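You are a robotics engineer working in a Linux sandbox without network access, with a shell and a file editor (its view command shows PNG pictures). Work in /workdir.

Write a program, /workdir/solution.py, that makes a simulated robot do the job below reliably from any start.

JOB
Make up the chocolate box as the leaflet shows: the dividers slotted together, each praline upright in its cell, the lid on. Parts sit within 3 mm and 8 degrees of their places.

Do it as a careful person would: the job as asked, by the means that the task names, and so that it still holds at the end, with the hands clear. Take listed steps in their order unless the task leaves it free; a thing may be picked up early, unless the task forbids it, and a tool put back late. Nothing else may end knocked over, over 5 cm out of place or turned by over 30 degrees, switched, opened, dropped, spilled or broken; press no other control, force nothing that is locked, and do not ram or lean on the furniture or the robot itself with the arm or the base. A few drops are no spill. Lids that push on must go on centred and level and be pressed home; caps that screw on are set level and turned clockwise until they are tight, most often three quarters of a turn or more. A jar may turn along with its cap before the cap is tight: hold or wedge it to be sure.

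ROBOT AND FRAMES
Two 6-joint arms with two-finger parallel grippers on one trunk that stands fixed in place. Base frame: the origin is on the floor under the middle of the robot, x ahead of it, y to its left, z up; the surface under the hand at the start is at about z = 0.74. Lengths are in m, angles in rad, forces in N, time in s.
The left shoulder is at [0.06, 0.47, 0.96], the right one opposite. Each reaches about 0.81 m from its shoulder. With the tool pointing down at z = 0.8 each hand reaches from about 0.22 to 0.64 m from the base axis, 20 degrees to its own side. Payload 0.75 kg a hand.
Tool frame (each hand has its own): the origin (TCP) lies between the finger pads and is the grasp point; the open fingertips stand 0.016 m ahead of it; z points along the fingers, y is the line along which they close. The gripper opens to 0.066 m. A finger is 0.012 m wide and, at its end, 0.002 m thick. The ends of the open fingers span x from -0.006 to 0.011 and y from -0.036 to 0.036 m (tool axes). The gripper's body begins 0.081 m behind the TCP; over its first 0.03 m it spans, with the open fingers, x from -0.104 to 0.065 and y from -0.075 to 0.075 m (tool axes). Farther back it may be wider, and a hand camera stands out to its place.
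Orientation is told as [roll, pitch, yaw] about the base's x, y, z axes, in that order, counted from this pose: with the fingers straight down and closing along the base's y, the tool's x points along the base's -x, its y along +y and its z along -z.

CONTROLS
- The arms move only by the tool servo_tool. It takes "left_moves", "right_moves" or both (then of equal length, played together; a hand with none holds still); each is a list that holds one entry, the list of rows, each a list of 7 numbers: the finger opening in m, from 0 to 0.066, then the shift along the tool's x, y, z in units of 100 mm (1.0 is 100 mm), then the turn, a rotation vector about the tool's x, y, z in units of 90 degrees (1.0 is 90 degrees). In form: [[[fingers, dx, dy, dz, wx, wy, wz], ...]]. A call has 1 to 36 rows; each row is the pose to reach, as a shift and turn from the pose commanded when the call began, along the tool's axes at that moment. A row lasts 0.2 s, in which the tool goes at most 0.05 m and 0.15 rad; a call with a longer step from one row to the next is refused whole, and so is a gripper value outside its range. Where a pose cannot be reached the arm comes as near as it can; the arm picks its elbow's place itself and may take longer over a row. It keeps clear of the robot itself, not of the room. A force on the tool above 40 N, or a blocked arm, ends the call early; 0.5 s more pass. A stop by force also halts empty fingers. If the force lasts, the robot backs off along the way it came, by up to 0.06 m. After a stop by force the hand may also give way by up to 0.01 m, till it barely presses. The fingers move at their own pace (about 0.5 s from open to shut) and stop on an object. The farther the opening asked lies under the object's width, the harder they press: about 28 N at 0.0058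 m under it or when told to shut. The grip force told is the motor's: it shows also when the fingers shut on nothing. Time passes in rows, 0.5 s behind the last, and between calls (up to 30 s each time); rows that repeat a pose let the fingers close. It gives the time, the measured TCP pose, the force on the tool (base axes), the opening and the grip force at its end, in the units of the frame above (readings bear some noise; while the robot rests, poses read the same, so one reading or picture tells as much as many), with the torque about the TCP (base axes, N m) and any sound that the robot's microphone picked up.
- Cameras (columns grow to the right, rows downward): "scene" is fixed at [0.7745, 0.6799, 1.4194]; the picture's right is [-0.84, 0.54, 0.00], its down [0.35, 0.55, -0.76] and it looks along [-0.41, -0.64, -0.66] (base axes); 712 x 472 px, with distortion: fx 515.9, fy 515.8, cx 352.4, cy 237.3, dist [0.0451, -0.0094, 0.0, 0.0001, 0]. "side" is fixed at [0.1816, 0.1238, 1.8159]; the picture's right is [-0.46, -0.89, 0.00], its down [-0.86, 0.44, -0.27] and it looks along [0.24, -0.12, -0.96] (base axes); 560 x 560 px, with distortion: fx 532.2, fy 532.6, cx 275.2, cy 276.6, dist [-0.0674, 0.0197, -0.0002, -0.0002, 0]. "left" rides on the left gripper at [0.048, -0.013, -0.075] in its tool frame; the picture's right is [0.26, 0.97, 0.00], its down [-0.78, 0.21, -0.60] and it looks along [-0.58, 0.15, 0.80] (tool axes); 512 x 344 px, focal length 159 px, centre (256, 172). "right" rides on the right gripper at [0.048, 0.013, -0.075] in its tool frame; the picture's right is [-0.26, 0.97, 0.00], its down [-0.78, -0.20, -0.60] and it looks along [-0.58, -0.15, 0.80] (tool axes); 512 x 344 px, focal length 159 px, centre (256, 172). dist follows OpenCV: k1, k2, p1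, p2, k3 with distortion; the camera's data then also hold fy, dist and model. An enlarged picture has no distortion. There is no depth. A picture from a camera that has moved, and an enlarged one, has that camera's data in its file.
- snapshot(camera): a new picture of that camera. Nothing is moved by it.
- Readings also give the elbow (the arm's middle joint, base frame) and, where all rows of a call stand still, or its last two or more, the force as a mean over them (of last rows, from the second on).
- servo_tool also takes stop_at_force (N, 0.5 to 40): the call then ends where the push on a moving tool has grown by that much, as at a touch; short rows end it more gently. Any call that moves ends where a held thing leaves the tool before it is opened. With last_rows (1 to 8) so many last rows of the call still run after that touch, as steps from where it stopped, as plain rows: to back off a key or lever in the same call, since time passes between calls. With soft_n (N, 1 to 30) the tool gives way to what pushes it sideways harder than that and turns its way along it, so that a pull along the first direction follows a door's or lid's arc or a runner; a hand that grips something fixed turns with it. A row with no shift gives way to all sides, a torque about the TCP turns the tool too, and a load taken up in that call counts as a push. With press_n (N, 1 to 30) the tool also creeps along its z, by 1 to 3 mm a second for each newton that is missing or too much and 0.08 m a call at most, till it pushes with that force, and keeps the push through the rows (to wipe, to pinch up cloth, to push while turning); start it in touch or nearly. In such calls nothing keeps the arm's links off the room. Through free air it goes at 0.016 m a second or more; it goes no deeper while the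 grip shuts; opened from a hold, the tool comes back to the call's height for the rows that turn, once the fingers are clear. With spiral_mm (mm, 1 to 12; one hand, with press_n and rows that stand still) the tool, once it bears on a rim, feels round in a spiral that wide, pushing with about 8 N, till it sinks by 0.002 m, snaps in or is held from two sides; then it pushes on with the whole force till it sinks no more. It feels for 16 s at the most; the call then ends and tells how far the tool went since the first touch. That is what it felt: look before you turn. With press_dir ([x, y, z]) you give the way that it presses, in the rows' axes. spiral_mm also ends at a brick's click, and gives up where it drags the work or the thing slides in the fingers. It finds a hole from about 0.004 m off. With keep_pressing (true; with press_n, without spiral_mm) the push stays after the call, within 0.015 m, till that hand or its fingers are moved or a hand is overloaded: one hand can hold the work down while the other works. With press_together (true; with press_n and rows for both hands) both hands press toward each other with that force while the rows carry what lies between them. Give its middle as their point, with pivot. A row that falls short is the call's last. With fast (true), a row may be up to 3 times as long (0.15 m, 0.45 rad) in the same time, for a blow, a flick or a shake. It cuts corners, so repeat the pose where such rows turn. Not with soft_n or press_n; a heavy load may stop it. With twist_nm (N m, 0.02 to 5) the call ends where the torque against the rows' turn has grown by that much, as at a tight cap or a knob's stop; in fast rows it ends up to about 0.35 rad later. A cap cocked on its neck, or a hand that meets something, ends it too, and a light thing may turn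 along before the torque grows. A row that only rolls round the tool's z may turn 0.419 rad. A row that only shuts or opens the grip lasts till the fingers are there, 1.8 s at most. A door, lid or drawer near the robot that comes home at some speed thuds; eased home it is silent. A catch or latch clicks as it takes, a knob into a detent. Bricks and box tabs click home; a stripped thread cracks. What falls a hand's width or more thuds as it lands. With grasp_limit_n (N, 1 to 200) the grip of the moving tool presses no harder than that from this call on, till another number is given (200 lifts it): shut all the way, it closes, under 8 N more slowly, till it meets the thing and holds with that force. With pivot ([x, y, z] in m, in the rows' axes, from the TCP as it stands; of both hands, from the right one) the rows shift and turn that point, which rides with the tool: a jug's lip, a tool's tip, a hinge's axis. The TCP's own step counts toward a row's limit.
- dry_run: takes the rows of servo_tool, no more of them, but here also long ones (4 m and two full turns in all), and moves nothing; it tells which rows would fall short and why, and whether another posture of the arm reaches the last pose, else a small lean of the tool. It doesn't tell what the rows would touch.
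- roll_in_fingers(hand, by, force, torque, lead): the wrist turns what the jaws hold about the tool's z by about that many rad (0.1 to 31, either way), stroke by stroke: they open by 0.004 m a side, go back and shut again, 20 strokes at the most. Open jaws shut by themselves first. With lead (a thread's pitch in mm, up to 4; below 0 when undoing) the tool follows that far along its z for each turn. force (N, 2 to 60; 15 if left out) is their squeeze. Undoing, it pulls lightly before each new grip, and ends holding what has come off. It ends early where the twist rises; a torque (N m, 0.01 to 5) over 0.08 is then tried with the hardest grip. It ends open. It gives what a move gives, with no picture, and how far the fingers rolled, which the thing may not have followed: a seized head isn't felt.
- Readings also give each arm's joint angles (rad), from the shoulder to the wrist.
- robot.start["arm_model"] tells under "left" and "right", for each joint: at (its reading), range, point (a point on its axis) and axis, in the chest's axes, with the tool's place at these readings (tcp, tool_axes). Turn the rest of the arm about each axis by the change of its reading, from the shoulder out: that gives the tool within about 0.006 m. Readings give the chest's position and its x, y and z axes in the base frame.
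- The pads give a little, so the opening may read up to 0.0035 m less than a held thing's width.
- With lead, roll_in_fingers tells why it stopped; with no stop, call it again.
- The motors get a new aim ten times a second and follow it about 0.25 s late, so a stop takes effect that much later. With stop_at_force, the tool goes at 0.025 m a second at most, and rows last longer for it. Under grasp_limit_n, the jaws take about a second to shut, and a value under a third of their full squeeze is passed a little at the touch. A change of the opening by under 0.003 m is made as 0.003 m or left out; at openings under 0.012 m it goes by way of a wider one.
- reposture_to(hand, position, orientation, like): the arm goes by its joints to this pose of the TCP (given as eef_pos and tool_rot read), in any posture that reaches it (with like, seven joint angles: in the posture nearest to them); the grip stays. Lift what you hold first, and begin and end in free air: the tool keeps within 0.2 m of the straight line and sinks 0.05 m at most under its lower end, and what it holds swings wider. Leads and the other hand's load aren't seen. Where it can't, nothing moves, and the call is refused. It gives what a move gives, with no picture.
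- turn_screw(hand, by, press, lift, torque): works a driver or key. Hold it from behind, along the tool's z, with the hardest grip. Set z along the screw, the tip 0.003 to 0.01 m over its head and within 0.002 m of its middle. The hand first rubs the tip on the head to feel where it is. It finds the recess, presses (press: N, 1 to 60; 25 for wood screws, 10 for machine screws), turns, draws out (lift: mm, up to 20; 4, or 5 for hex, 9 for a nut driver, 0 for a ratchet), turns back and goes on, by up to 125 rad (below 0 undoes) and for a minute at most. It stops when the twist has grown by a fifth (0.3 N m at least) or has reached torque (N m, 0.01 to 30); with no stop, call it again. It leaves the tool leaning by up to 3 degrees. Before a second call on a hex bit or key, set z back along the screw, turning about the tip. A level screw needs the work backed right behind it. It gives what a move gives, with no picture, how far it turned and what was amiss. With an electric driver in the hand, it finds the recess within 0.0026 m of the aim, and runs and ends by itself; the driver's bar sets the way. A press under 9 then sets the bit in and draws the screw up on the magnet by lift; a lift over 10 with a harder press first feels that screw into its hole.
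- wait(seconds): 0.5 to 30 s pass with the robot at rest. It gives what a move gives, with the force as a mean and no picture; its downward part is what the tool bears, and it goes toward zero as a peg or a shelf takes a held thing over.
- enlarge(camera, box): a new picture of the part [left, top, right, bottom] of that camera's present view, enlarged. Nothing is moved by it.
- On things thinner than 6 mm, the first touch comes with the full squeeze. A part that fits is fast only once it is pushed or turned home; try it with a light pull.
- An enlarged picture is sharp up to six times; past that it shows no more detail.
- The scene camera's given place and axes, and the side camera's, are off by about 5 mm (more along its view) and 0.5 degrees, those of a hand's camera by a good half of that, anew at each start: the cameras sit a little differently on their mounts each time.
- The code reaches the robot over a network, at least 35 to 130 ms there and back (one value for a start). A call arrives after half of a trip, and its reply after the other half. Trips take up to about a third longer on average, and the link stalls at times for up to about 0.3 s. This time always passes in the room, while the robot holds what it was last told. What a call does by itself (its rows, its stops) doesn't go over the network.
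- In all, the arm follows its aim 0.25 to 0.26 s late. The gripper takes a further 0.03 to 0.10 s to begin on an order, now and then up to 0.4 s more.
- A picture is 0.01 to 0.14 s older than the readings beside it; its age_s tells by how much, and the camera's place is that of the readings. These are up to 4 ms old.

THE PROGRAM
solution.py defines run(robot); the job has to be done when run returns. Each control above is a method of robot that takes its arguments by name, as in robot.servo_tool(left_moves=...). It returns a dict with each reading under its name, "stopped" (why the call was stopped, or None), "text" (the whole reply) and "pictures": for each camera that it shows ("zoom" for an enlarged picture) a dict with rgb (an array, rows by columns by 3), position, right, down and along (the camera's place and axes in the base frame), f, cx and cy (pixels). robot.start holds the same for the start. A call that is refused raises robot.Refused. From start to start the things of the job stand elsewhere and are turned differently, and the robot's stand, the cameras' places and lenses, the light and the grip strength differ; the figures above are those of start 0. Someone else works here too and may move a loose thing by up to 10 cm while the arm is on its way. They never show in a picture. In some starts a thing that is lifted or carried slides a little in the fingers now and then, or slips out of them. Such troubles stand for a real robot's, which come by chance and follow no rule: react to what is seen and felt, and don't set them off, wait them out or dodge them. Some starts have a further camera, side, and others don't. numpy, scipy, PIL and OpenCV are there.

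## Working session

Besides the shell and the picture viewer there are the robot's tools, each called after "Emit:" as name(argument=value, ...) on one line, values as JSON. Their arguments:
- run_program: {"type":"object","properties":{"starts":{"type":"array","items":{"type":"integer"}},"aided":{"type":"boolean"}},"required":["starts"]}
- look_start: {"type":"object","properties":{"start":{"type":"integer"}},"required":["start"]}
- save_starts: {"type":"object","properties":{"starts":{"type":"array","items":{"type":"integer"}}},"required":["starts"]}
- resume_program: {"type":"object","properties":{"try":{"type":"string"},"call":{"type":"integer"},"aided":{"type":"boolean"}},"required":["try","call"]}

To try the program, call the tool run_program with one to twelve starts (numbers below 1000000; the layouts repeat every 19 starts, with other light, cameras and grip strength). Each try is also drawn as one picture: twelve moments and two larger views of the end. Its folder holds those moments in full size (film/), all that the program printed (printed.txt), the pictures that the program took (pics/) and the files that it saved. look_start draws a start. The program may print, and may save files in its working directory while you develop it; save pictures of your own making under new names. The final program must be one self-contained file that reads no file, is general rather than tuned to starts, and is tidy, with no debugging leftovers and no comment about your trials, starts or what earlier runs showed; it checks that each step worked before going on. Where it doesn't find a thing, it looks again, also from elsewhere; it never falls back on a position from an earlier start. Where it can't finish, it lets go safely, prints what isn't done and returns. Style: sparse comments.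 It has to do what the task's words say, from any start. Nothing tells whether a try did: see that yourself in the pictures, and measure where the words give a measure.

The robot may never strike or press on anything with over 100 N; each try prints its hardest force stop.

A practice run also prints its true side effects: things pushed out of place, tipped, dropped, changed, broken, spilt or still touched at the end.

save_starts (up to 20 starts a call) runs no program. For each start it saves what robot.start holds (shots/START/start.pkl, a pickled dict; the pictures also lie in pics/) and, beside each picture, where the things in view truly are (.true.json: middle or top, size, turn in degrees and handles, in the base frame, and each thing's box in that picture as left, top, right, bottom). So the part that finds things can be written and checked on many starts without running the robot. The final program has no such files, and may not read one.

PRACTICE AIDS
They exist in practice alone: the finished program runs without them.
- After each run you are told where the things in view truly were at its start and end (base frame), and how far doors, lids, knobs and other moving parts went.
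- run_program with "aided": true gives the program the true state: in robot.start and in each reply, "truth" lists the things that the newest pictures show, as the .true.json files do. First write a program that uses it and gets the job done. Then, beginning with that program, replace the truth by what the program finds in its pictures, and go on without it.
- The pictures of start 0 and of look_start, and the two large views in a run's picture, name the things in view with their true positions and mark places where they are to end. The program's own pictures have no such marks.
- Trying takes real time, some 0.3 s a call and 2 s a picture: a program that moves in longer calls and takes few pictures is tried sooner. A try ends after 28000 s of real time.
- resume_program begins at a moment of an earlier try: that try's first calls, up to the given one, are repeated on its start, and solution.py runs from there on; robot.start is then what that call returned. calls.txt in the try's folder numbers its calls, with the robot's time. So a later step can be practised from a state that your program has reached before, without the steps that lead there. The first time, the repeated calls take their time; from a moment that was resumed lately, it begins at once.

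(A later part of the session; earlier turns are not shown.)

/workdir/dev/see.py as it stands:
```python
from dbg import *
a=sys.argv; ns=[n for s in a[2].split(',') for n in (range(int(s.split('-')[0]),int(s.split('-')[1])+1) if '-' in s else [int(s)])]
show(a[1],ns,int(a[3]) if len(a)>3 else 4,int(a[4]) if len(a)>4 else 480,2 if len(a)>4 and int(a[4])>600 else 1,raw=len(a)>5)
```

Emit:
run_program(starts=[235,252,253,254,255,256,257,258,259,260,261,262])

```text
start 235: the program ran to its end; ended at 1004 s after 788 calls; force stops 0; side effects: none; picture: runs/056_start235/film.png
truly, at the start (base frame, m): chocolate box middle [0.497, 0.159, 0.755], turned -170.0 degrees; long divider middle [0.563, 0.4, 0.756], turned -89.0 degrees; short divider middle [0.492, 0.48, 0.756], turned -89.0 degrees; short divider middle [0.493, 0.36, 0.756], turned -89.0 degrees; short divider middle [0.428, 0.349, 0.756], turned -89.0 degrees; red praline middle [0.461, -0.217, 0.756], turned -42.0 degrees; gold praline middle [0.275, -0.088, 0.752], turned 93.0 degrees; blue praline middle [0.625, -0.021, 0.75], turned -8.0 degrees; white praline middle [0.558, -0.093, 0.756], turned 44.0 degrees; blue praline middle [0.404, -0.15, 0.757], turned -157.0 degrees; white praline middle [0.518, -0.24, 0.756], turned -8.0 degrees; gold praline middle [0.303, -0.133, 0.756], turned -149.0 degrees; red praline middle [0.486, -0.09, 0.756], turned -13.0 degrees; chocolate box lid middle [0.323, 0.502, 0.764], turned 88.0 degrees; chocolate box parts board middle [0.448, 0.419, 0.746], turned -89.0 degrees; chocolate box parts board middle [0.45, -0.163, 0.743], turned -87.0 degrees
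truly, at the end (base frame, m): chocolate box middle [0.366, 0.061, 0.755], turned 151.0 degrees; long divider middle [0.367, 0.061, 0.753], turned -29.0 degrees; short divider middle [0.366, 0.061, 0.754], turned -119.0 degrees; short divider middle [0.402, 0.042, 0.754], turned 61.0 degrees; short divider middle [0.332, 0.08, 0.753], turned 61.0 degrees; red praline middle [0.323, 0.106, 0.753], turned 1.0 degrees; gold praline middle [0.375, 0.034, 0.753], turned -164.0 degrees; blue praline middle [0.305, 0.072, 0.754], turned 0.0 degrees; white praline middle [0.34, 0.053, 0.753], turned 69.0 degrees; blue praline middle [0.393, 0.068, 0.754], turned -140.0 degrees; white praline middle [0.428, 0.05, 0.753], turned 8.0 degrees; gold praline middle [0.358, 0.088, 0.753], turned -164.0 degrees; red praline middle [0.409, 0.012, 0.753], turned -22.0 degrees; chocolate box lid middle [0.366, 0.061, 0.776], turned -29.0 degrees; chocolate box parts board middle [0.45, 0.419, 0.746], turned -89.0 degrees; chocolate box parts board middle [0.45, -0.163, 0.743], turned -87.0 degrees
The chocolate box is made up.

start 252: the program ran to its end; ended at 876 s after 741 calls; force stops 0; side effects: none; picture: runs/056_start252/film.png
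truly, at the start (base frame, m): chocolate box middle [0.491, 0.096, 0.755], turned -26.0 degrees; long divider middle [0.572, 0.341, 0.756], turned -87.0 degrees; short divider middle [0.497, 0.417, 0.756], turned -87.0 degrees; short divider middle [0.504, 0.297, 0.756], turned -87.0 degrees; short divider middle [0.44, 0.284, 0.756], turned -87.0 degrees; red praline middle [0.36, -0.317, 0.756], turned -16.0 degrees; gold praline middle [0.561, -0.235, 0.756], turned -120.0 degrees; blue praline middle [0.465, -0.129, 0.757], turned 67.0 degrees; white praline middle [0.597, -0.033, 0.75], turned 165.0 degrees; blue praline middle [0.448, -0.336, 0.757], turned 11.0 degrees; white praline middle [0.573, -0.172, 0.756], turned 21.0 degrees; gold praline middle [0.467, -0.278, 0.756], turned -116.0 degrees; red praline middle [0.3, -0.325, 0.756], turned -123.0 degrees; chocolate box lid middle [0.374, 0.418, 0.765], turned -174.0 degrees; chocolate box parts board middle [0.443, -0.208, 0.743], turned -91.0 degrees; chocolate box parts board middle [0.456, 0.355, 0.746], turned -87.0 degrees
truly, at the end (base frame, m): chocolate box middle [0.311, 0.027, 0.755], turned -90.0 degrees; long divider middle [0.311, 0.026, 0.754], turned -91.0 degrees; short divider middle [0.311, 0.026, 0.753], turned -180.0 degrees; short divider middle [0.311, 0.066, 0.753], turned -179.0 degrees; short divider middle [0.311, -0.014, 0.753], turned 180.0 degrees; red praline middle [0.292, -0.034, 0.753], turned -1.0 degrees; gold praline middle [0.294, 0.006, 0.753], turned -104.0 degrees; blue praline middle [0.294, 0.087, 0.754], turned 125.0 degrees; white praline middle [0.294, 0.047, 0.753], turned 55.0 degrees; blue praline middle [0.331, 0.005, 0.754], turned 41.0 degrees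; white praline middle [0.333, -0.033, 0.753], turned 50.0 degrees; gold praline middle [0.333, 0.048, 0.753], turned -101.0 degrees; red praline middle [0.333, 0.087, 0.753], turned -74.0 degrees; chocolate box lid middle [0.311, 0.027, 0.776], turned -90.0 degrees; chocolate box parts board middle [0.459, 0.355, 0.746], turned -87.0 degrees; chocolate box parts board middle [0.443, -0.208, 0.743], turned -91.0 degrees
The chocolate box is made up.

start 253: the program ran to its end; ended at 904 s after 725 calls; force stops 0; side effects: none; picture: runs/056_start253/film.png
truly, at the start (base frame, m): chocolate box middle [0.502, 0.14, 0.755], turned -114.0 degrees; long divider middle [0.613, 0.37, 0.756], turned -90.0 degrees; short divider middle [0.543, 0.45, 0.756], turned -90.0 degrees; short divider middle [0.543, 0.33, 0.756], turned -90.0 degrees; short divider middle [0.478, 0.32, 0.756], turned -90.0 degrees; red praline middle [0.537, -0.17, 0.756], turned 89.0 degrees; gold praline middle [0.356, -0.039, 0.753], turned -109.0 degrees; blue praline middle [0.339, -0.269, 0.755], turned 108.0 degrees; white praline middle [0.6, -0.213, 0.756], turned -158.0 degrees; blue praline middle [0.362, -0.186, 0.757], turned -68.0 degrees; white praline middle [0.46, -0.158, 0.756], turned -105.0 degrees; gold praline middle [0.659, -0.154, 0.753], turned 170.0 degrees; red praline middle [0.483, -0.337, 0.754], turned -6.0 degrees; chocolate box lid middle [0.399, 0.379, 0.765], turned 91.0 degrees; chocolate box parts board middle [0.498, -0.19, 0.743], turned -90.0 degrees; chocolate box parts board middle [0.498, 0.39, 0.746], turned -90.0 degrees
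truly, at the end (base frame, m): chocolate box middle [0.407, 0.073, 0.755], turned -30.0 degrees; long divider middle [0.406, 0.073, 0.753], turned -29.0 degrees; short divider middle [0.407, 0.073, 0.754], turned 60.0 degrees; short divider middle [0.441, 0.053, 0.753], turned 60.0 degrees; short divider middle [0.371, 0.093, 0.753], turned 60.0 degrees; red praline middle [0.364, 0.119, 0.753], turned 135.0 degrees; gold praline middle [0.4, 0.101, 0.753], turned -152.0 degrees; blue praline middle [0.345, 0.086, 0.754], turned -179.0 degrees; white praline middle [0.38, 0.066, 0.753], turned -127.0 degrees; blue praline middle [0.435, 0.08, 0.754], turned -37.0 degrees; white praline middle [0.47, 0.06, 0.753], turned -100.0 degrees; gold praline middle [0.414, 0.046, 0.753], turned -129.0 degrees; red praline middle [0.449, 0.025, 0.753], turned -41.0 degrees; chocolate box lid middle [0.406, 0.073, 0.776], turned -30.0 degrees; chocolate box parts board middle [0.499, 0.39, 0.746], turned -90.0 degrees; chocolate box parts board middle [0.498, -0.19, 0.743], turned -90.0 degrees
The chocolate box is made up.

start 254: the program ran to its end; ended at 986 s after 787 calls; force stops 0; side effects: none; picture: runs/056_start254/film.png
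truly, at the start (base frame, m): chocolate box middle [0.497, 0.159, 0.755], turned -170.0 degrees; long divider middle [0.563, 0.4, 0.756], turned -89.0 degrees; short divider middle [0.492, 0.48, 0.756], turned -89.0 degrees; short divider middle [0.493, 0.36, 0.756], turned -89.0 degrees; short divider middle [0.428, 0.349, 0.756], turned -89.0 degrees; red praline middle [0.461, -0.217, 0.756], turned -42.0 degrees; gold praline middle [0.275, -0.088, 0.752], turned 93.0 degrees; blue praline middle [0.625, -0.021, 0.75], turned -8.0 degrees; white praline middle [0.558, -0.093, 0.756], turned 44.0 degrees; blue praline middle [0.404, -0.15, 0.757], turned -157.0 degrees; white praline middle [0.518, -0.24, 0.756], turned -8.0 degrees; gold praline middle [0.303, -0.133, 0.756], turned -149.0 degrees; red praline middle [0.486, -0.09, 0.756], turned -13.0 degrees; chocolate box lid middle [0.323, 0.502, 0.764], turned 88.0 degrees; chocolate box parts board middle [0.45, -0.163, 0.743], turned -87.0 degrees; chocolate box parts board middle [0.448, 0.419, 0.746], turned -89.0 degrees
truly, at the end (base frame, m): chocolate box middle [0.364, 0.064, 0.755], turned 150.0 degrees; long divider middle [0.363, 0.064, 0.753], turned -30.0 degrees; short divider middle [0.364, 0.064, 0.753], turned -121.0 degrees; short divider middle [0.398, 0.044, 0.753], turned 61.0 degrees; short divider middle [0.329, 0.084, 0.753], turned 61.0 degrees; red praline middle [0.323, 0.112, 0.753], turned 2.0 degrees; gold praline middle [0.371, 0.036, 0.753], turned 150.0 degrees; blue praline middle [0.303, 0.076, 0.754], turned -89.0 degrees; white praline middle [0.337, 0.058, 0.753], turned 75.0 degrees; blue praline middle [0.392, 0.071, 0.754], turned -141.0 degrees; white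 praline middle [0.428, 0.049, 0.753], turned 7.0 degrees; gold praline middle [0.356, 0.092, 0.753], turned -164.0 degrees; red praline middle [0.407, 0.017, 0.753], turned -27.0 degrees; chocolate box lid middle [0.364, 0.063, 0.776], turned -30.0 degrees; chocolate box parts board middle [0.445, 0.419, 0.746], turned -89.0 degrees; chocolate box parts board middle [0.45, -0.163, 0.743], turned -87.0 degrees
Backing off: stopped in row 4 (right hand): the held thing left the tool.
The chocolate box is made up.

start 255: the program ran to its end; ended at 801 s after 705 calls; force stops 0; side effects: none; picture: runs/056_start255/film.png
truly, at the start (base frame, m): chocolate box middle [0.507, 0.097, 0.755], turned -91.0 degrees; long divider middle [0.557, 0.42, 0.756], turned -80.0 degrees; short divider middle [0.475, 0.487, 0.756], turned -80.0 degrees; short divider middle [0.495, 0.368, 0.756], turned -80.0 degrees; short divider middle [0.433, 0.348, 0.756], turned -80.0 degrees; red praline middle [0.596, -0.017, 0.754], turned 32.0 degrees; gold praline middle [0.523, -0.171, 0.756], turned 20.0 degrees; blue praline middle [0.292, -0.057, 0.757], turned 137.0 degrees; white praline middle [0.322, -0.096, 0.756], turned -87.0 degrees; blue praline middle [0.568, -0.212, 0.757], turned 167.0 degrees; white praline middle [0.325, -0.231, 0.756], turned 178.0 degrees; gold praline middle [0.366, -0.046, 0.756], turned -95.0 degrees; red praline middle [0.393, -0.205, 0.756], turned 65.0 degrees; chocolate box lid middle [0.364, 0.332, 0.765], turned 91.0 degrees; chocolate box parts board middle [0.453, -0.168, 0.743], turned -83.0 degrees; chocolate box parts board middle [0.441, 0.42, 0.746], turned -80.0 degrees
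truly, at the end (base frame, m): chocolate box middle [0.364, 0.065, 0.755], turned -30.0 degrees; long divider middle [0.364, 0.065, 0.753], turned -30.0 degrees; short divider middle [0.364, 0.065, 0.753], turned 60.0 degrees; short divider middle [0.399, 0.045, 0.753], turned 60.0 degrees; short divider middle [0.329, 0.085, 0.753], turned 60.0 degrees; red praline middle [0.405, 0.016, 0.753], turned 6.0 degrees; gold praline middle [0.371, 0.038, 0.753], turned 50.0 degrees; blue praline middle [0.391, 0.07, 0.754], turned 122.0 degrees; white praline middle [0.336, 0.057, 0.753], turned -88.0 degrees; blue praline middle [0.302, 0.077, 0.754], turned -133.0 degrees; white praline middle [0.426, 0.051, 0.753], turned 163.0 degrees; gold praline middle [0.357, 0.092, 0.753], turned -96.0 degrees; red praline middle [0.323, 0.111, 0.753], turned 110.0 degrees; chocolate box lid middle [0.364, 0.064, 0.776], turned -30.0 degrees; chocolate box parts board middle [0.445, 0.421, 0.746], turned -80.0 degrees; chocolate box parts board middle [0.453, -0.168, 0.743], turned -83.0 degrees
The chocolate box is made up.

start 256: the program ran to its end; ended at 706 s after 607 calls; force stops 0; side effects: none; picture: runs/056_start256/film.png
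truly, at the start (base frame, m): chocolate box middle [0.505, 0.096, 0.755], turned 133.0 degrees; long divider middle [0.573, 0.339, 0.756], turned -91.0 degrees; short divider middle [0.504, 0.42, 0.756], turned -91.0 degrees; short divider middle [0.502, 0.3, 0.756], turned -91.0 degrees; short divider middle [0.437, 0.291, 0.756], turned -91.0 degrees; red praline middle [0.464, -0.34, 0.756], turned 32.0 degrees; gold praline middle [0.513, -0.177, 0.756], turned -78.0 degrees; blue praline middle [0.577, -0.276, 0.757], turned -1.0 degrees; white praline middle [0.381, -0.178, 0.756], turned 135.0 degrees; blue praline middle [0.415, -0.28, 0.757], turned -95.0 degrees; white praline middle [0.293, -0.08, 0.756], turned -100.0 degrees; gold praline middle [0.48, -0.126, 0.756], turned 30.0 degrees; red praline middle [0.517, -0.251, 0.756], turned 105.0 degrees; chocolate box lid middle [0.338, 0.328, 0.765], turned -91.0 degrees; chocolate box parts board middle [0.439, -0.205, 0.743], turned -88.0 degrees
truly, at the end (base frame, m): chocolate box middle [0.314, 0.027, 0.755], turned 89.0 degrees; long divider middle [0.313, 0.028, 0.753], turned -92.0 degrees; short divider middle [0.314, 0.028, 0.753], turned 178.0 degrees; short divider middle [0.312, -0.012, 0.753], turned 178.0 degrees; short divider middle [0.315, 0.068, 0.753], turned 179.0 degrees; red praline middle [0.335, 0.087, 0.753], turned 76.0 degrees; gold praline middle [0.334, 0.047, 0.753], turned -64.0 degrees; blue praline middle [0.295, 0.087, 0.754], turned 89.0 degrees; white praline middle [0.333, -0.033, 0.753], turned 134.0 degrees; blue praline middle [0.333, 0.006, 0.754], turned -82.0 degrees; white praline middle [0.295, 0.049, 0.753], turned -131.0 degrees; gold praline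 middle [0.293, 0.007, 0.753], turned 29.0 degrees; red praline middle [0.293, -0.033, 0.753], turned 119.0 degrees; chocolate box lid middle [0.313, 0.028, 0.776], turned -91.0 degrees; chocolate box parts board middle [0.457, 0.361, 0.746], turned -91.0 degrees; chocolate box parts board middle [0.438, -0.205, 0.743], turned -88.0 degrees
The chocolate box is made up.

start 257: the program ran to its end; ended at 1070 s after 819 calls; force stops 0; side effects: none; picture: runs/056_start257/film.png
truly, at the start (base frame, m): chocolate box middle [0.496, 0.033, 0.755], turned 158.0 degrees; long divider middle [0.563, 0.32, 0.756], turned -90.0 degrees; short divider middle [0.493, 0.4, 0.756], turned -90.0 degrees; short divider middle [0.493, 0.28, 0.756], turned -90.0 degrees; short divider middle [0.428, 0.27, 0.756], turned -90.0 degrees; red praline middle [0.357, -0.128, 0.756], turned -83.0 degrees; gold praline middle [0.494, -0.342, 0.756], turned 117.0 degrees; blue praline middle [0.259, -0.131, 0.75], turned 100.0 degrees; white praline middle [0.294, -0.336, 0.756], turned 144.0 degrees; blue praline middle [0.454, -0.073, 0.75], turned 12.0 degrees; white praline middle [0.441, -0.372, 0.756], turned 130.0 degrees; gold praline middle [0.407, -0.294, 0.756], turned 79.0 degrees; red praline middle [0.574, -0.185, 0.756], turned -117.0 degrees; chocolate box lid middle [0.359, 0.414, 0.765], turned 73.0 degrees; chocolate box parts board middle [0.439, -0.243, 0.743], turned -89.0 degrees; chocolate box parts board middle [0.448, 0.34, 0.746], turned -90.0 degrees
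truly, at the end (base frame, m): chocolate box middle [0.31, 0.024, 0.755], turned 91.0 degrees; long divider middle [0.31, 0.025, 0.754], turned -89.0 degrees; short divider middle [0.31, 0.025, 0.753], turned -178.0 degrees; short divider middle [0.309, 0.065, 0.753], turned -179.0 degrees; short divider middle [0.311, -0.015, 0.753], turned -179.0 degrees; red praline middle [0.33, 0.086, 0.753], turned -68.0 degrees; gold praline middle [0.292, 0.004, 0.753], turned 129.0 degrees; blue praline middle [0.291, 0.085, 0.754], turned -111.0 degrees; white praline middle [0.332, -0.034, 0.753], turned 159.0 degrees; blue praline middle [0.331, 0.005, 0.754], turned -45.0 degrees; white praline middle [0.292, 0.044, 0.753], turned 139.0 degrees; gold praline middle [0.331, 0.046, 0.753], turned 93.0 degrees; red praline middle [0.294, -0.035, 0.753], turned -100.0 degrees; chocolate box lid middle [0.31, 0.025, 0.776], turned -89.0 degrees; chocolate box parts board middle [0.441, 0.34, 0.746], turned -90.0 degrees; chocolate box parts board middle [0.44, -0.243, 0.743], turned -89.0 degrees
The chocolate box is made up.

start 258: the program ran to its end; ended at 667 s after 605 calls; force stops 0; side effects: none; picture: runs/056_start258/film.png
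truly, at the start (base frame, m): chocolate box middle [0.428, 0.139, 0.755], turned -126.0 degrees; long divider middle [0.517, 0.431, 0.756], turned -79.0 degrees; short divider middle [0.433, 0.496, 0.756], turned -79.0 degrees; short divider middle [0.455, 0.378, 0.756], turned -79.0 degrees; short divider middle [0.393, 0.356, 0.756], turned -79.0 degrees; red praline middle [0.558, 0.011, 0.754], turned -88.0 degrees; gold praline middle [0.312, -0.265, 0.756], turned -143.0 degrees; blue praline middle [0.399, -0.248, 0.757], turned 4.0 degrees; white praline middle [0.31, -0.035, 0.756], turned 141.0 degrees; blue praline middle [0.363, -0.205, 0.757], turned -176.0 degrees; white praline middle [0.473, -0.224, 0.756], turned -6.0 degrees; gold praline middle [0.472, -0.013, 0.756], turned 63.0 degrees; red praline middle [0.274, -0.144, 0.756], turned 13.0 degrees; chocolate box lid middle [0.303, 0.51, 0.765], turned 91.0 degrees; chocolate box parts board middle [0.407, -0.141, 0.743], turned -88.0 degrees; chocolate box parts board middle [0.4, 0.429, 0.746], turned -79.0 degrees
truly, at the end (base frame, m): chocolate box middle [0.306, 0.076, 0.755], turned 167.0 degrees; long divider middle [0.305, 0.075, 0.744], turned -18.0 degrees; short divider middle [0.307, 0.076, 0.761], turned 76.0 degrees; short divider middle [0.455, 0.379, 0.756], turned -79.0 degrees; short divider middle [0.393, 0.356, 0.756], turned -79.0 degrees; red praline middle [0.558, 0.011, 0.754], turned -88.0 degrees; gold praline middle [0.312, -0.265, 0.756], turned -143.0 degrees; blue praline middle [0.399, -0.248, 0.757], turned 4.0 degrees; white praline middle [0.31, -0.035, 0.756], turned 141.0 degrees; blue praline middle [0.363, -0.205, 0.757], turned -176.0 degrees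; white praline middle [0.473, -0.224, 0.756], turned -6.0 degrees; gold praline middle [0.472, -0.013, 0.756], turned 63.0 degrees; red praline middle [0.274, -0.144, 0.756], turned 13.0 degrees; chocolate box lid middle [0.302, 0.51, 0.765], turned 91.0 degrees; chocolate box parts board middle [0.399, 0.429, 0.746], turned -79.0 degrees; chocolate box parts board middle [0.407, -0.141, 0.743], turned -88.0 degrees
Backing off: stopped in row 1 (left hand): the held thing left the tool.
Giving up: a divider could not be set. Not done: short divider 1, short divider 2, short divider 3, the pralines, checking the filling, the lid.

start 259: the program ran to its end; ended at 830 s after 649 calls; force stops 0; side effects: none; picture: runs/056_start259/film.png
truly, at the start (base frame, m): chocolate box middle [0.456, 0.142, 0.755], turned 141.0 degrees; long divider middle [0.567, 0.371, 0.756], turned -90.0 degrees; short divider middle [0.497, 0.452, 0.756], turned -90.0 degrees; short divider middle [0.496, 0.332, 0.756], turned -90.0 degrees; short divider middle [0.431, 0.322, 0.756], turned -90.0 degrees; red praline middle [0.39, -0.163, 0.756], turned 112.0 degrees; gold praline middle [0.607, -0.146, 0.752], turned 84.0 degrees; blue praline middle [0.508, -0.042, 0.757], turned 135.0 degrees; white praline middle [0.409, -0.325, 0.752], turned -66.0 degrees; blue praline middle [0.394, -0.087, 0.757], turned -176.0 degrees; white praline middle [0.548, -0.232, 0.756], turned 88.0 degrees; gold praline middle [0.481, -0.282, 0.756], turned 4.0 degrees; red praline middle [0.531, -0.087, 0.756], turned 53.0 degrees; chocolate box lid middle [0.354, 0.393, 0.765], turned -90.0 degrees; chocolate box parts board middle [0.436, -0.155, 0.743], turned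 -92.0 degrees; chocolate box parts board middle [0.452, 0.392, 0.746], turned -90.0 degrees
truly, at the end (base frame, m): chocolate box middle [0.363, 0.07, 0.755], turned 148.0 degrees; long divider middle [0.363, 0.07, 0.753], turned -32.0 degrees; short divider middle [0.363, 0.07, 0.754], turned 58.0 degrees; short divider middle [0.397, 0.048, 0.753], turned 59.0 degrees; short divider middle [0.329, 0.091, 0.753], turned 59.0 degrees; red praline middle [0.322, 0.119, 0.753], turned 141.0 degrees; gold praline middle [0.369, 0.043, 0.753], turned -121.0 degrees; blue praline middle [0.301, 0.084, 0.754], turned 178.0 degrees; white praline middle [0.335, 0.064, 0.753], turned 73.0 degrees; blue praline middle [0.39, 0.076, 0.754], turned -163.0 degrees; white praline middle [0.424, 0.056, 0.753], turned 104.0 degrees; gold praline middle [0.356, 0.097, 0.753], turned 33.0 degrees; red praline middle [0.404, 0.021, 0.753], turned 36.0 degrees; chocolate box lid middle [0.363, 0.07, 0.776], turned -31.0 degrees; chocolate box parts board middle [0.45, 0.392, 0.746], turned -90.0 degrees; chocolate box parts board middle [0.436, -0.155, 0.743], turned -92.0 degrees
Backing off: stopped in row 4 (right hand): the held thing left the tool.
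Backing off: stopped in row 1 (right hand): the held thing left the tool.
The chocolate box is made up.

start 260: the program ran to its end; ended at 727 s after 612 calls; force stops 0; side effects: none; picture: runs/056_start260/film.png
truly, at the start (base frame, m): chocolate box middle [0.482, 0.147, 0.755], turned 25.0 degrees; long divider middle [0.575, 0.392, 0.756], turned -90.0 degrees; short divider middle [0.505, 0.472, 0.756], turned -90.0 degrees; short divider middle [0.505, 0.352, 0.756], turned -90.0 degrees; short divider middle [0.439, 0.342, 0.756], turned -90.0 degrees; red praline middle [0.604, -0.107, 0.754], turned -56.0 degrees; gold praline middle [0.555, -0.226, 0.756], turned 55.0 degrees; blue praline middle [0.299, -0.034, 0.757], turned 84.0 degrees; white praline middle [0.443, -0.068, 0.756], turned -75.0 degrees; blue praline middle [0.429, -0.226, 0.757], turned 112.0 degrees; white praline middle [0.506, -0.07, 0.756], turned 106.0 degrees; gold praline middle [0.338, -0.261, 0.756], turned -3.0 degrees; red praline middle [0.453, -0.284, 0.756], turned -46.0 degrees; chocolate box lid middle [0.383, 0.506, 0.765], turned 72.0 degrees; chocolate box parts board middle [0.446, -0.156, 0.743], turned -91.0 degrees; chocolate box parts board middle [0.46, 0.412, 0.746], turned -90.0 degrees
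truly, at the end (base frame, m): chocolate box middle [0.365, 0.069, 0.755], turned -30.0 degrees; long divider middle [0.365, 0.07, 0.753], turned -30.0 degrees; short divider middle [0.365, 0.07, 0.753], turned -118.0 degrees; short divider middle [0.399, 0.05, 0.753], turned 60.0 degrees; short divider middle [0.33, 0.09, 0.753], turned 60.0 degrees; red praline middle [0.408, 0.021, 0.753], turned -40.0 degrees; gold praline middle [0.373, 0.043, 0.753], turned 85.0 degrees; blue praline middle [0.304, 0.082, 0.754], turned 99.0 degrees; white praline middle [0.427, 0.057, 0.753], turned -75.0 degrees; blue praline middle [0.393, 0.077, 0.754], turned 142.0 degrees; white praline middle [0.338, 0.063, 0.753], turned 121.0 degrees; gold praline middle [0.357, 0.097, 0.753], turned 43.0 degrees; red praline middle [0.323, 0.116, 0.753], turned 14.0 degrees; chocolate box lid middle [0.365, 0.068, 0.776], turned -30.0 degrees; chocolate box parts board middle [0.456, 0.412, 0.746], turned -91.0 degrees; chocolate box parts board middle [0.446, -0.156, 0.743], turned -91.0 degrees
The chocolate box is made up.

start 261: the program ran to its end; ended at 888 s after 691 calls; force stops 0; side effects: none; picture: runs/056_start261/film.png
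truly, at the start (base frame, m): chocolate box middle [0.506, 0.0, 0.755], turned 168.0 degrees; long divider middle [0.562, 0.222, 0.756], turned -90.0 degrees; short divider middle [0.491, 0.301, 0.756], turned -90.0 degrees; short divider middle [0.492, 0.181, 0.756], turned -90.0 degrees; short divider middle [0.427, 0.171, 0.756], turned -90.0 degrees; red praline middle [0.3, -0.305, 0.754], turned 68.0 degrees; gold praline middle [0.547, -0.299, 0.756], turned 96.0 degrees; blue praline middle [0.496, -0.467, 0.757], turned -166.0 degrees; white praline middle [0.579, -0.218, 0.756], turned 145.0 degrees; blue praline middle [0.448, -0.289, 0.757], turned -24.0 degrees; white praline middle [0.461, -0.397, 0.756], turned 42.0 degrees; gold praline middle [0.301, -0.25, 0.753], turned -170.0 degrees; red praline middle [0.337, -0.192, 0.756], turned 91.0 degrees; chocolate box lid middle [0.411, 0.367, 0.765], turned 84.0 degrees; chocolate box parts board middle [0.459, -0.332, 0.743], turned -91.0 degrees; chocolate box parts board middle [0.446, 0.241, 0.746], turned -90.0 degrees
truly, at the end (base frame, m): chocolate box middle [0.322, 0.005, 0.755], turned 91.0 degrees; long divider middle [0.322, 0.005, 0.753], turned -90.0 degrees; short divider middle [0.322, 0.045, 0.753], turned -180.0 degrees; short divider middle [0.322, 0.005, 0.753], turned -180.0 degrees; short divider middle [0.322, -0.035, 0.753], turned -180.0 degrees; red praline middle [0.304, -0.055, 0.753], turned 102.0 degrees; gold praline middle [0.342, 0.025, 0.753], turned 126.0 degrees; blue praline middle [0.303, 0.062, 0.754], turned -45.0 degrees; white praline middle [0.302, 0.025, 0.753], turned -110.0 degrees; blue praline middle [0.342, -0.016, 0.754], turned -8.0 degrees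; white praline middle [0.343, -0.056, 0.753], turned 72.0 degrees; gold praline middle [0.303, -0.016, 0.753], turned -123.0 degrees; red praline middle [0.341, 0.064, 0.753], turned 92.0 degrees; chocolate box lid middle [0.323, 0.004, 0.776], turned -89.0 degrees; chocolate box parts board middle [0.459, -0.332, 0.743], turned -91.0 degrees; chocolate box parts board middle [0.452, 0.241, 0.746], turned -89.0 degrees
The chocolate box is made up.

start 262: the program ran to its end; ended at 858 s after 701 calls; force stops 0; side effects: none; picture: runs/056_start262/film.png
truly, at the start (base frame, m): chocolate box middle [0.475, 0.146, 0.755], turned -54.0 degrees; long divider middle [0.563, 0.42, 0.756], turned -90.0 degrees; short divider middle [0.493, 0.5, 0.756], turned -90.0 degrees; short divider middle [0.493, 0.38, 0.756], turned -90.0 degrees; short divider middle [0.428, 0.37, 0.756], turned -90.0 degrees; red praline middle [0.454, -0.141, 0.756], turned -175.0 degrees; gold praline middle [0.516, -0.061, 0.756], turned -81.0 degrees; blue praline middle [0.473, -0.265, 0.757], turned 0.0 degrees; white praline middle [0.429, -0.269, 0.756], turned -166.0 degrees; blue praline middle [0.345, -0.084, 0.757], turned -169.0 degrees; white praline middle [0.567, -0.067, 0.756], turned -76.0 degrees; gold praline middle [0.314, 0.015, 0.752], turned 179.0 degrees; red praline middle [0.411, 0.004, 0.754], turned -44.0 degrees; chocolate box lid middle [0.35, 0.44, 0.765], turned -90.0 degrees; chocolate box parts board middle [0.448, 0.44, 0.746], turned -90.0 degrees; chocolate box parts board middle [0.429, -0.145, 0.743], turned -91.0 degrees
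truly, at the end (base frame, m): chocolate box middle [0.351, 0.089, 0.755], turned -46.0 degrees; long divider middle [0.351, 0.09, 0.753], turned -45.0 degrees; short divider middle [0.351, 0.089, 0.753], turned -135.0 degrees; short divider middle [0.38, 0.061, 0.753], turned 44.0 degrees; short divider middle [0.323, 0.118, 0.753], turned 45.0 degrees; red praline middle [0.324, 0.144, 0.753], turned -146.0 degrees; gold praline middle [0.352, 0.117, 0.753], turned -52.0 degrees; blue praline middle [0.296, 0.117, 0.754], turned 44.0 degrees; white praline middle [0.409, 0.06, 0.753], turned -151.0 degrees; blue praline middle [0.381, 0.088, 0.754], turned 177.0 degrees; white praline middle [0.324, 0.09, 0.753], turned -77.0 degrees; gold praline middle [0.352, 0.061, 0.753], turned 134.0 degrees; red praline middle [0.38, 0.031, 0.753], turned -129.0 degrees; chocolate box lid middle [0.351, 0.088, 0.776], turned -46.0 degrees; chocolate box parts board middle [0.448, 0.44, 0.746], turned -90.0 degrees; chocolate box parts board middle [0.429, -0.145, 0.743], turned -91.0 degrees
Backing off: stopped in row 1 (right hand): the held thing left the tool.
The chocolate box is made up.
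```

```bash
cd /workdir && awk '/^STEP bringing/{p=1} p' runs/056_start258/log.txt | grep -v "^     trim" | head -90 | cut -c1-230
```

```text
STEP bringing the box within reach 206.0
spot <[310.  90. 740.] [  0.   0. 150.]> 7.107
close left 77 <[429.4 142.3 740.1] [ 0.1  0.  54.4]> 0.99 389
carry <[-10.   40.2  32. ] [  0. 180.   0.]> <[310.  90. 740.] [  0.   0. -30.]> [0.   0.   0.02]
close left 78 <[429.6 142.4 740.1] [ 0.2  0.3 54.4]> 1.0 265
wall 0.001
close left 80 <[309.5  90.3 739.8] [ -0.   -0.2 -29.8]> 1.0 405
STEP the long divider 259.3
close 81 <[516.7 432.6 745. ] [  0.   0. -79.]> 0.72 316
close 82 <[517.6 433.  745.2] [  1.7  -1.4 -79. ]> 0.8 348
pinched 0.9 <[-19.5  -0.6  28.3] [   0.7 -179.7    3.3]>
  watch 83 <[309.7  90.2 740.1] [ -0.2   0.2 -29.8]> 0.96 230
  watch 84 <[308.7  91.2 739.8] [ -0.3   0.1 -30. ]> 0.87 288
  fit: hand <[-18.3   0.5  26.5] [ -0.7 179.9   0.2]> place <[-2.9 -2.7 41. ] [-0.  -0.5 14.2]> 0.8 375 [ 1.5 -2.2  4.5]
  watch 85 <[309.9  90.  740.1] [ -0.3   0.2 -29.8]> 0.99 226
  watch 86 <[308.8  91.5 740.1] [  0.2   0.1 -29.9]> 0.88 282
  fit: hand <[-18.3   0.3  26.5] [   0.3 -179.8   -0.4]> place <[-0.2 -1.3 30. ] [-0.4  0.5 15.6]> 0.85 398 [ 0.4  0.7 -0.2]
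  watch 87 <[309.7  90.4 740. ] [ -0.2   0.1 -30.1]> 0.99 184
  watch 88 <[308.6  92.1 740.6] [  0.8  -0.  -30. ]> 0.99 223
  fit: hand <[-18.3   0.1  27.2] [ -0.7 179.6   1.6]> place <[-0.5  0.1  1.8] [-0.9 -0.3  0.1]> 0.88 408 [ 1.6 -2.   4.3]
  seat 0 <[0.2 0.4 1.5] [-0.2  0.1  0.2]> [-1.1  0.8 -0.8] 0.9
  watch 89 <[309.8  90.1 739.8] [  0.    0.1 -30.3]> 0.99 462
  watch 90 <[308.9  91.5 740.1] [  0.2   0.1 -30.3]> 0.82 298
  fit: hand <[-20.8   0.8  74. ] [  1.6 179.9   0.8]> place <[-0.2  1.4 -0.3] [-0.3 -0.1  1.2]> 0.88 594 [  6.5 -10.5  -3.9]
 CHECK 157 <[-0.2  1.4 -0.3] [-0.3 -0.1  1.2]> 2.3
pinched 0.9 <[-19.7   0.8  27.2] [   0.5 -179.8   -0.4]>
  watch 91 <[310.1  89.9 740.1] [ -0.2   0.1 -30.2]> 0.99 188
  watch 92 <[308.9  91.7 740.6] [  0.8   0.  -30.1]> 0.97 219
  fit: hand <[-20.2   0.4  26.5] [  0.2 179.9   1.3]> place <[0.6 0.  2.7] [-0.7  0.1  0.2]> 0.87 399 [ 0.4 -0.1 -6.3]
  seat 0 <[ 0.  -0.2  1.5] [-0.  -0.1  0.3]> [ 0.2 -0.1 -0.3] 0.9
  watch 93 <[310.1  89.9 739.9] [  0.    0.2 -30.3]> 0.97 468
  watch 94 <[309.1  91.2 740.1] [  0.2   0.1 -30.3]> 0.82 296
  fit: hand <[-20.1   3.7  74.7] [  -1.1 -179.9   -1.3]> place <[-0.6 -0.3 -0.4] [-0.9 -0.   0.5]> 0.89 586 [  5.9 -11.5  -4.3]
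 CHECK 157 <[-0.6 -0.3 -0.4] [-0.9 -0.   0.5]> 0.5
STEP short divider 1 327.7
close 95 <[432.2 498.8 746.3] [ -0.   0. -79.]> 0.81 187
close 96 <[432.1 498.6 746.1] [  0.6  -0.5 -78.9]> 0.86 198
pinched 0.9 <[12.1 -0.1 29.2] [  0.2 180.   -1.4]>
  watch 97 <[310.2  90.4 739.8] [ -0.1  -0.  -30.3]> 0.98 263
  watch 98 <[309.1  91.3 740.1] [  0.    0.1 -30.3]> 0.82 307
  fit: hand <[11.9  0.4 29.6] [  -0.2 -178.6   -0.1]> place <[ 0.   2.3 38.1] [  0.7   1.2 -19.9]> 0.67 153 [0.4 0.  4.1]
  fit: hand <[11.2  0.5 29.7] [  -0.4 -178.7   -0.1]> place <[ 0.8  2.2 38. ] [  0.7   1.1 -19.7]> 0.77 178 [0.4 0.  4.1]
  slot [-0.65 -0.18 13.36] 0.88 553
  watch 99 <[310.3  90.4 740.1] [ -0.1  -0.  -30.3]> 0.98 258
  watch 100 <[309.1  91.3 740.2] [ -0.    0.1 -30.3]> 0.81 303
  fit: hand <[11.2  0.5 29. ] [  -0.5 -179.1   -0.2]> place <[ 0.3 -0.2 30.1] [ -0.2  -0.1 -19.9]> 0.77 172 [-1.   1.7  4.3]
  fit: hand <[11.2  0.5 29. ] [  -0.5 -179.    -0.2]> place <[ 0.3 -0.2 30.1] [ -0.2  -0.  -19.9]> 0.77 172 [-1.   1.7  4.3]
  slot [-0.65 -0.16 13.31] 0.9 558
  watch 101 <[310.1  90.4 739.9] [ -0.3   0.  -30.3]> 0.97 280
  watch 102 <[309.2  91.4 740.2] [ -0.    0.1 -30.3]> 0.81 295
  fit: hand <[11.3  0.4 29.1] [  -0.3 -179.1   -0.2]> place <[ 0.6  0.2 14. ] [ 0.3 -0.3 -0.1]> 0.53 100 [ 2.4 -2.3  3.3]
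  fit: hand <[11.3  0.4 29.1] [  -0.2 -179.1   -0.2]> place <[ 0.5  0.2 14. ] [ 0.3 -0.3 -0.2]> 0.53 100 [ 2.4 -2.3  3.3]
  slot [-0.52  1.03 12.45] 0.78 510
  mouth <[ 0.4 -0.  10. ] [ 0.1  0.1 -0.1]> [-0.4  0.1  7.3]
  seat 0 <[ 0.  -1.2  3.6] [ 0.1  0.1 -0.4]> [ 2.2 -4.2  9.2] 0.9
  watch 103 <[310.5  90.5 739.7] [  0.4  -0.  -30.3]> 0.95 376
  watch 104 <[309.8  91.8 740. ] [ -0.1   0.1 -30.3]> 0.83 314
  fit: hand <[14.1 56.1 72. ] [-179.7   -2.6    8.6]> place <[ 0.9 -0.3  4.2] [ 0.2 -5.  -1.7]> 0.88 277 [ 1.5 -1.7  3.5]
 CHECK 77 <[ 0.9 -0.3  4.2] [ 0.2 -5.  -1.7]> 1.5
pinched 0.9 <[13.9 -0.  30.9] [  -0.1 -174.7    0.5]>
  watch 105 <[310.4  93.  745.9] [  0.5  -0.4 -27.6]> 0.89 248
  watch 106 <[309.3 100.7 740. ] [  0.   -0.1 -27.3]> 0.9 97
  fit: hand <[14.2  0.3 31. ] [   0.8 -179.9   -0.2]> place <[0.9 0.6 3.9] [-0.6 -0.1 -3. ]> 0.52 72 [  7.3 -10.6  -7.8]
  fit: hand <[14.2  0.1 31. ] [   1.5 -179.9   -0.1]> place <[1.  0.5 3.9] [-0.6 -0.1 -3.5]> 0.53 72 [  7.3 -10.6  -7.8]
  slot [-0.04 -3.24 11.96] 0.54 324
  mouth <[2.1 0.9 5.5] [ 0.2 -0.   0.1]> [-5.   7.4  3. ]
  seat 0 <[2.3 1.1 1.2] [ 0.3 -0.1 -0.3]> [ 1.4 -2.3  4.1] 0.9
  watch 107 <[309.9  91.5 739.8] [  0.2  -0.  -24.4]> 0.97 382
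  watch 108 <[309.5  93.  740. ] [ -0.1   0.1 -24.4]> 0.81 314
  fit: hand <[12.1 52.4 75.9] [  -1.7 -174.3   -1.6]> place <[-0.7  0.1  5.7] [-0.8  5.5 -2.5]> 0.91 289 [  5.4 -11.2  -2.8]
 CHECK 77 <[-0.7  0.1  5.7] [-0.8  5.5 -2.5]> 2.0
pinched 0.9 <[12.7 -0.6 29.4] [  -0.6 -174.1   -1.7]>
  watch 109 <[310.3  90.8 748.7] [  0.4  -0.4 -21.7]> 0.82 233
  watch 110 <[311.  100.5 740.2] [ -0.1   0.2 -21.9]> 0.61 104
  fit: hand <[12.7  0.4 29.9] [   0.8 -180.    -0.1]> place <[-0.5  0.6  5.1] [-0.5 -0.4 -3.5]> 0.45 54 [-0.1  1.  -7.1]
  fit: hand <[11.   0.2 29.9] [   1.5 -179.9   -0.1]> place <[1.2 0.4 5.1] [-0.5 -0.3 -3.9]> 0.48 65 [-0.1  1.  -7.1]
  slot [ 0.31 -4.04 12.37] 0.57 332
  mouth <[1.8 0.4 5.7] [-0.1 -0.1 -0. ]> [ 1.3 -2.1  4.2]
  seat 0 <[2.  0.5 0.7] [-0.1 -0.1 -0.2]> [ 0.5 -2.6  3.1] 0.9
  watch 111 <[310.1  90.1 740. ] [  0.2  -0.  -17.8]> 0.98 393
  watch 112 <[309.4  91.6 740. ] [  0.1   0.  -17.9]> 0.84 312
  fit: hand <[14.1 53.5 77.9] [  -1.3 -174.8    2.8]> place <[-0.5 -0.6  6.3] [ 2.3  4.7 -3.3]> 0.81 255 [  6.6 -10.8  -3.1]
 CHECK 77 <[-0.5 -0.6  6.3] [ 2.3  4.7 -3.3]> 3.2
pinched 0.9 <[11.1 -0.  29. ] [   0.2 -174.9    3.3]>
  watch 113 <[309.9  90.7 747.3] [  0.3  -0.3 -14.7]> 0.86 181
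  watch 114 <[310.3  97.9 741. ] [ -0.7   0.3 -15.1]> 0.84 145
  fit: hand <[11.3  0.2 30. ] [   1.  -179.9   -0.2]> place <[-0.4  0.4  5.6] [-0.4 -0.1 -3.8]> 0.39 52 [-0.3  0.  -8.3]
  fit: hand <[ 9.9 -0.1 30. ] [   2.1 -179.9   -0.2]> place <[1.1 0.  5.6] [-0.4 -0.  -4.5]> 0.5 64 [-0.3  0.  -8.3]
  slot [-0.01 -2.83 13.82] 0.23 132
  mouth <[ 1.4 -0.3  6.5] [-0.1 -0.1  0.1]> [ 1.4 -2.3  4.6]
```

View /workdir/runs/056_start258/film.png

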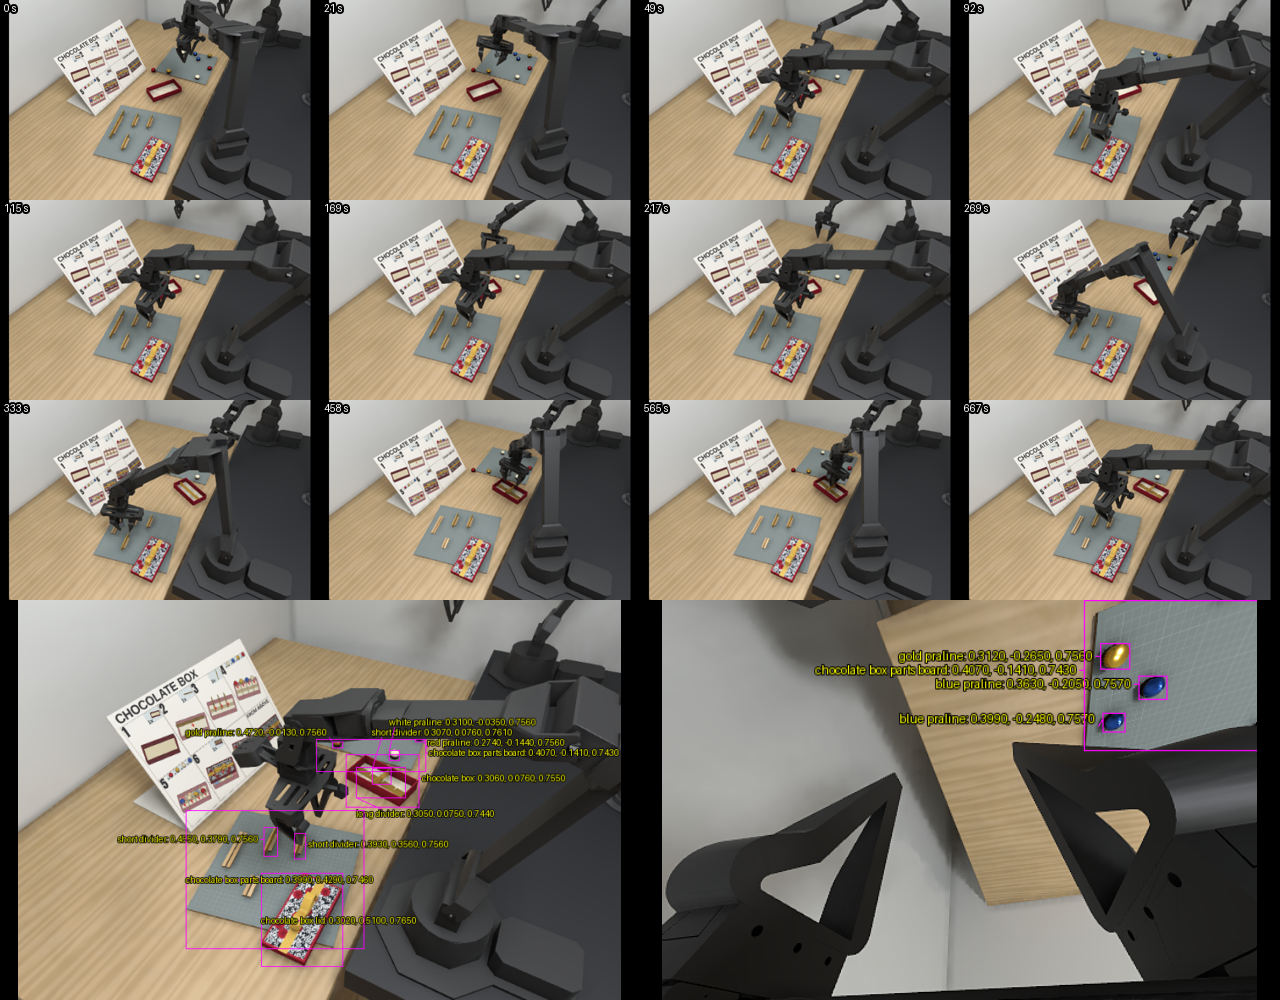

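```bash
cd /workdir/dev && python3 see.py 056_start258 99-110 4 480 raw
```

```text
(no output)
```

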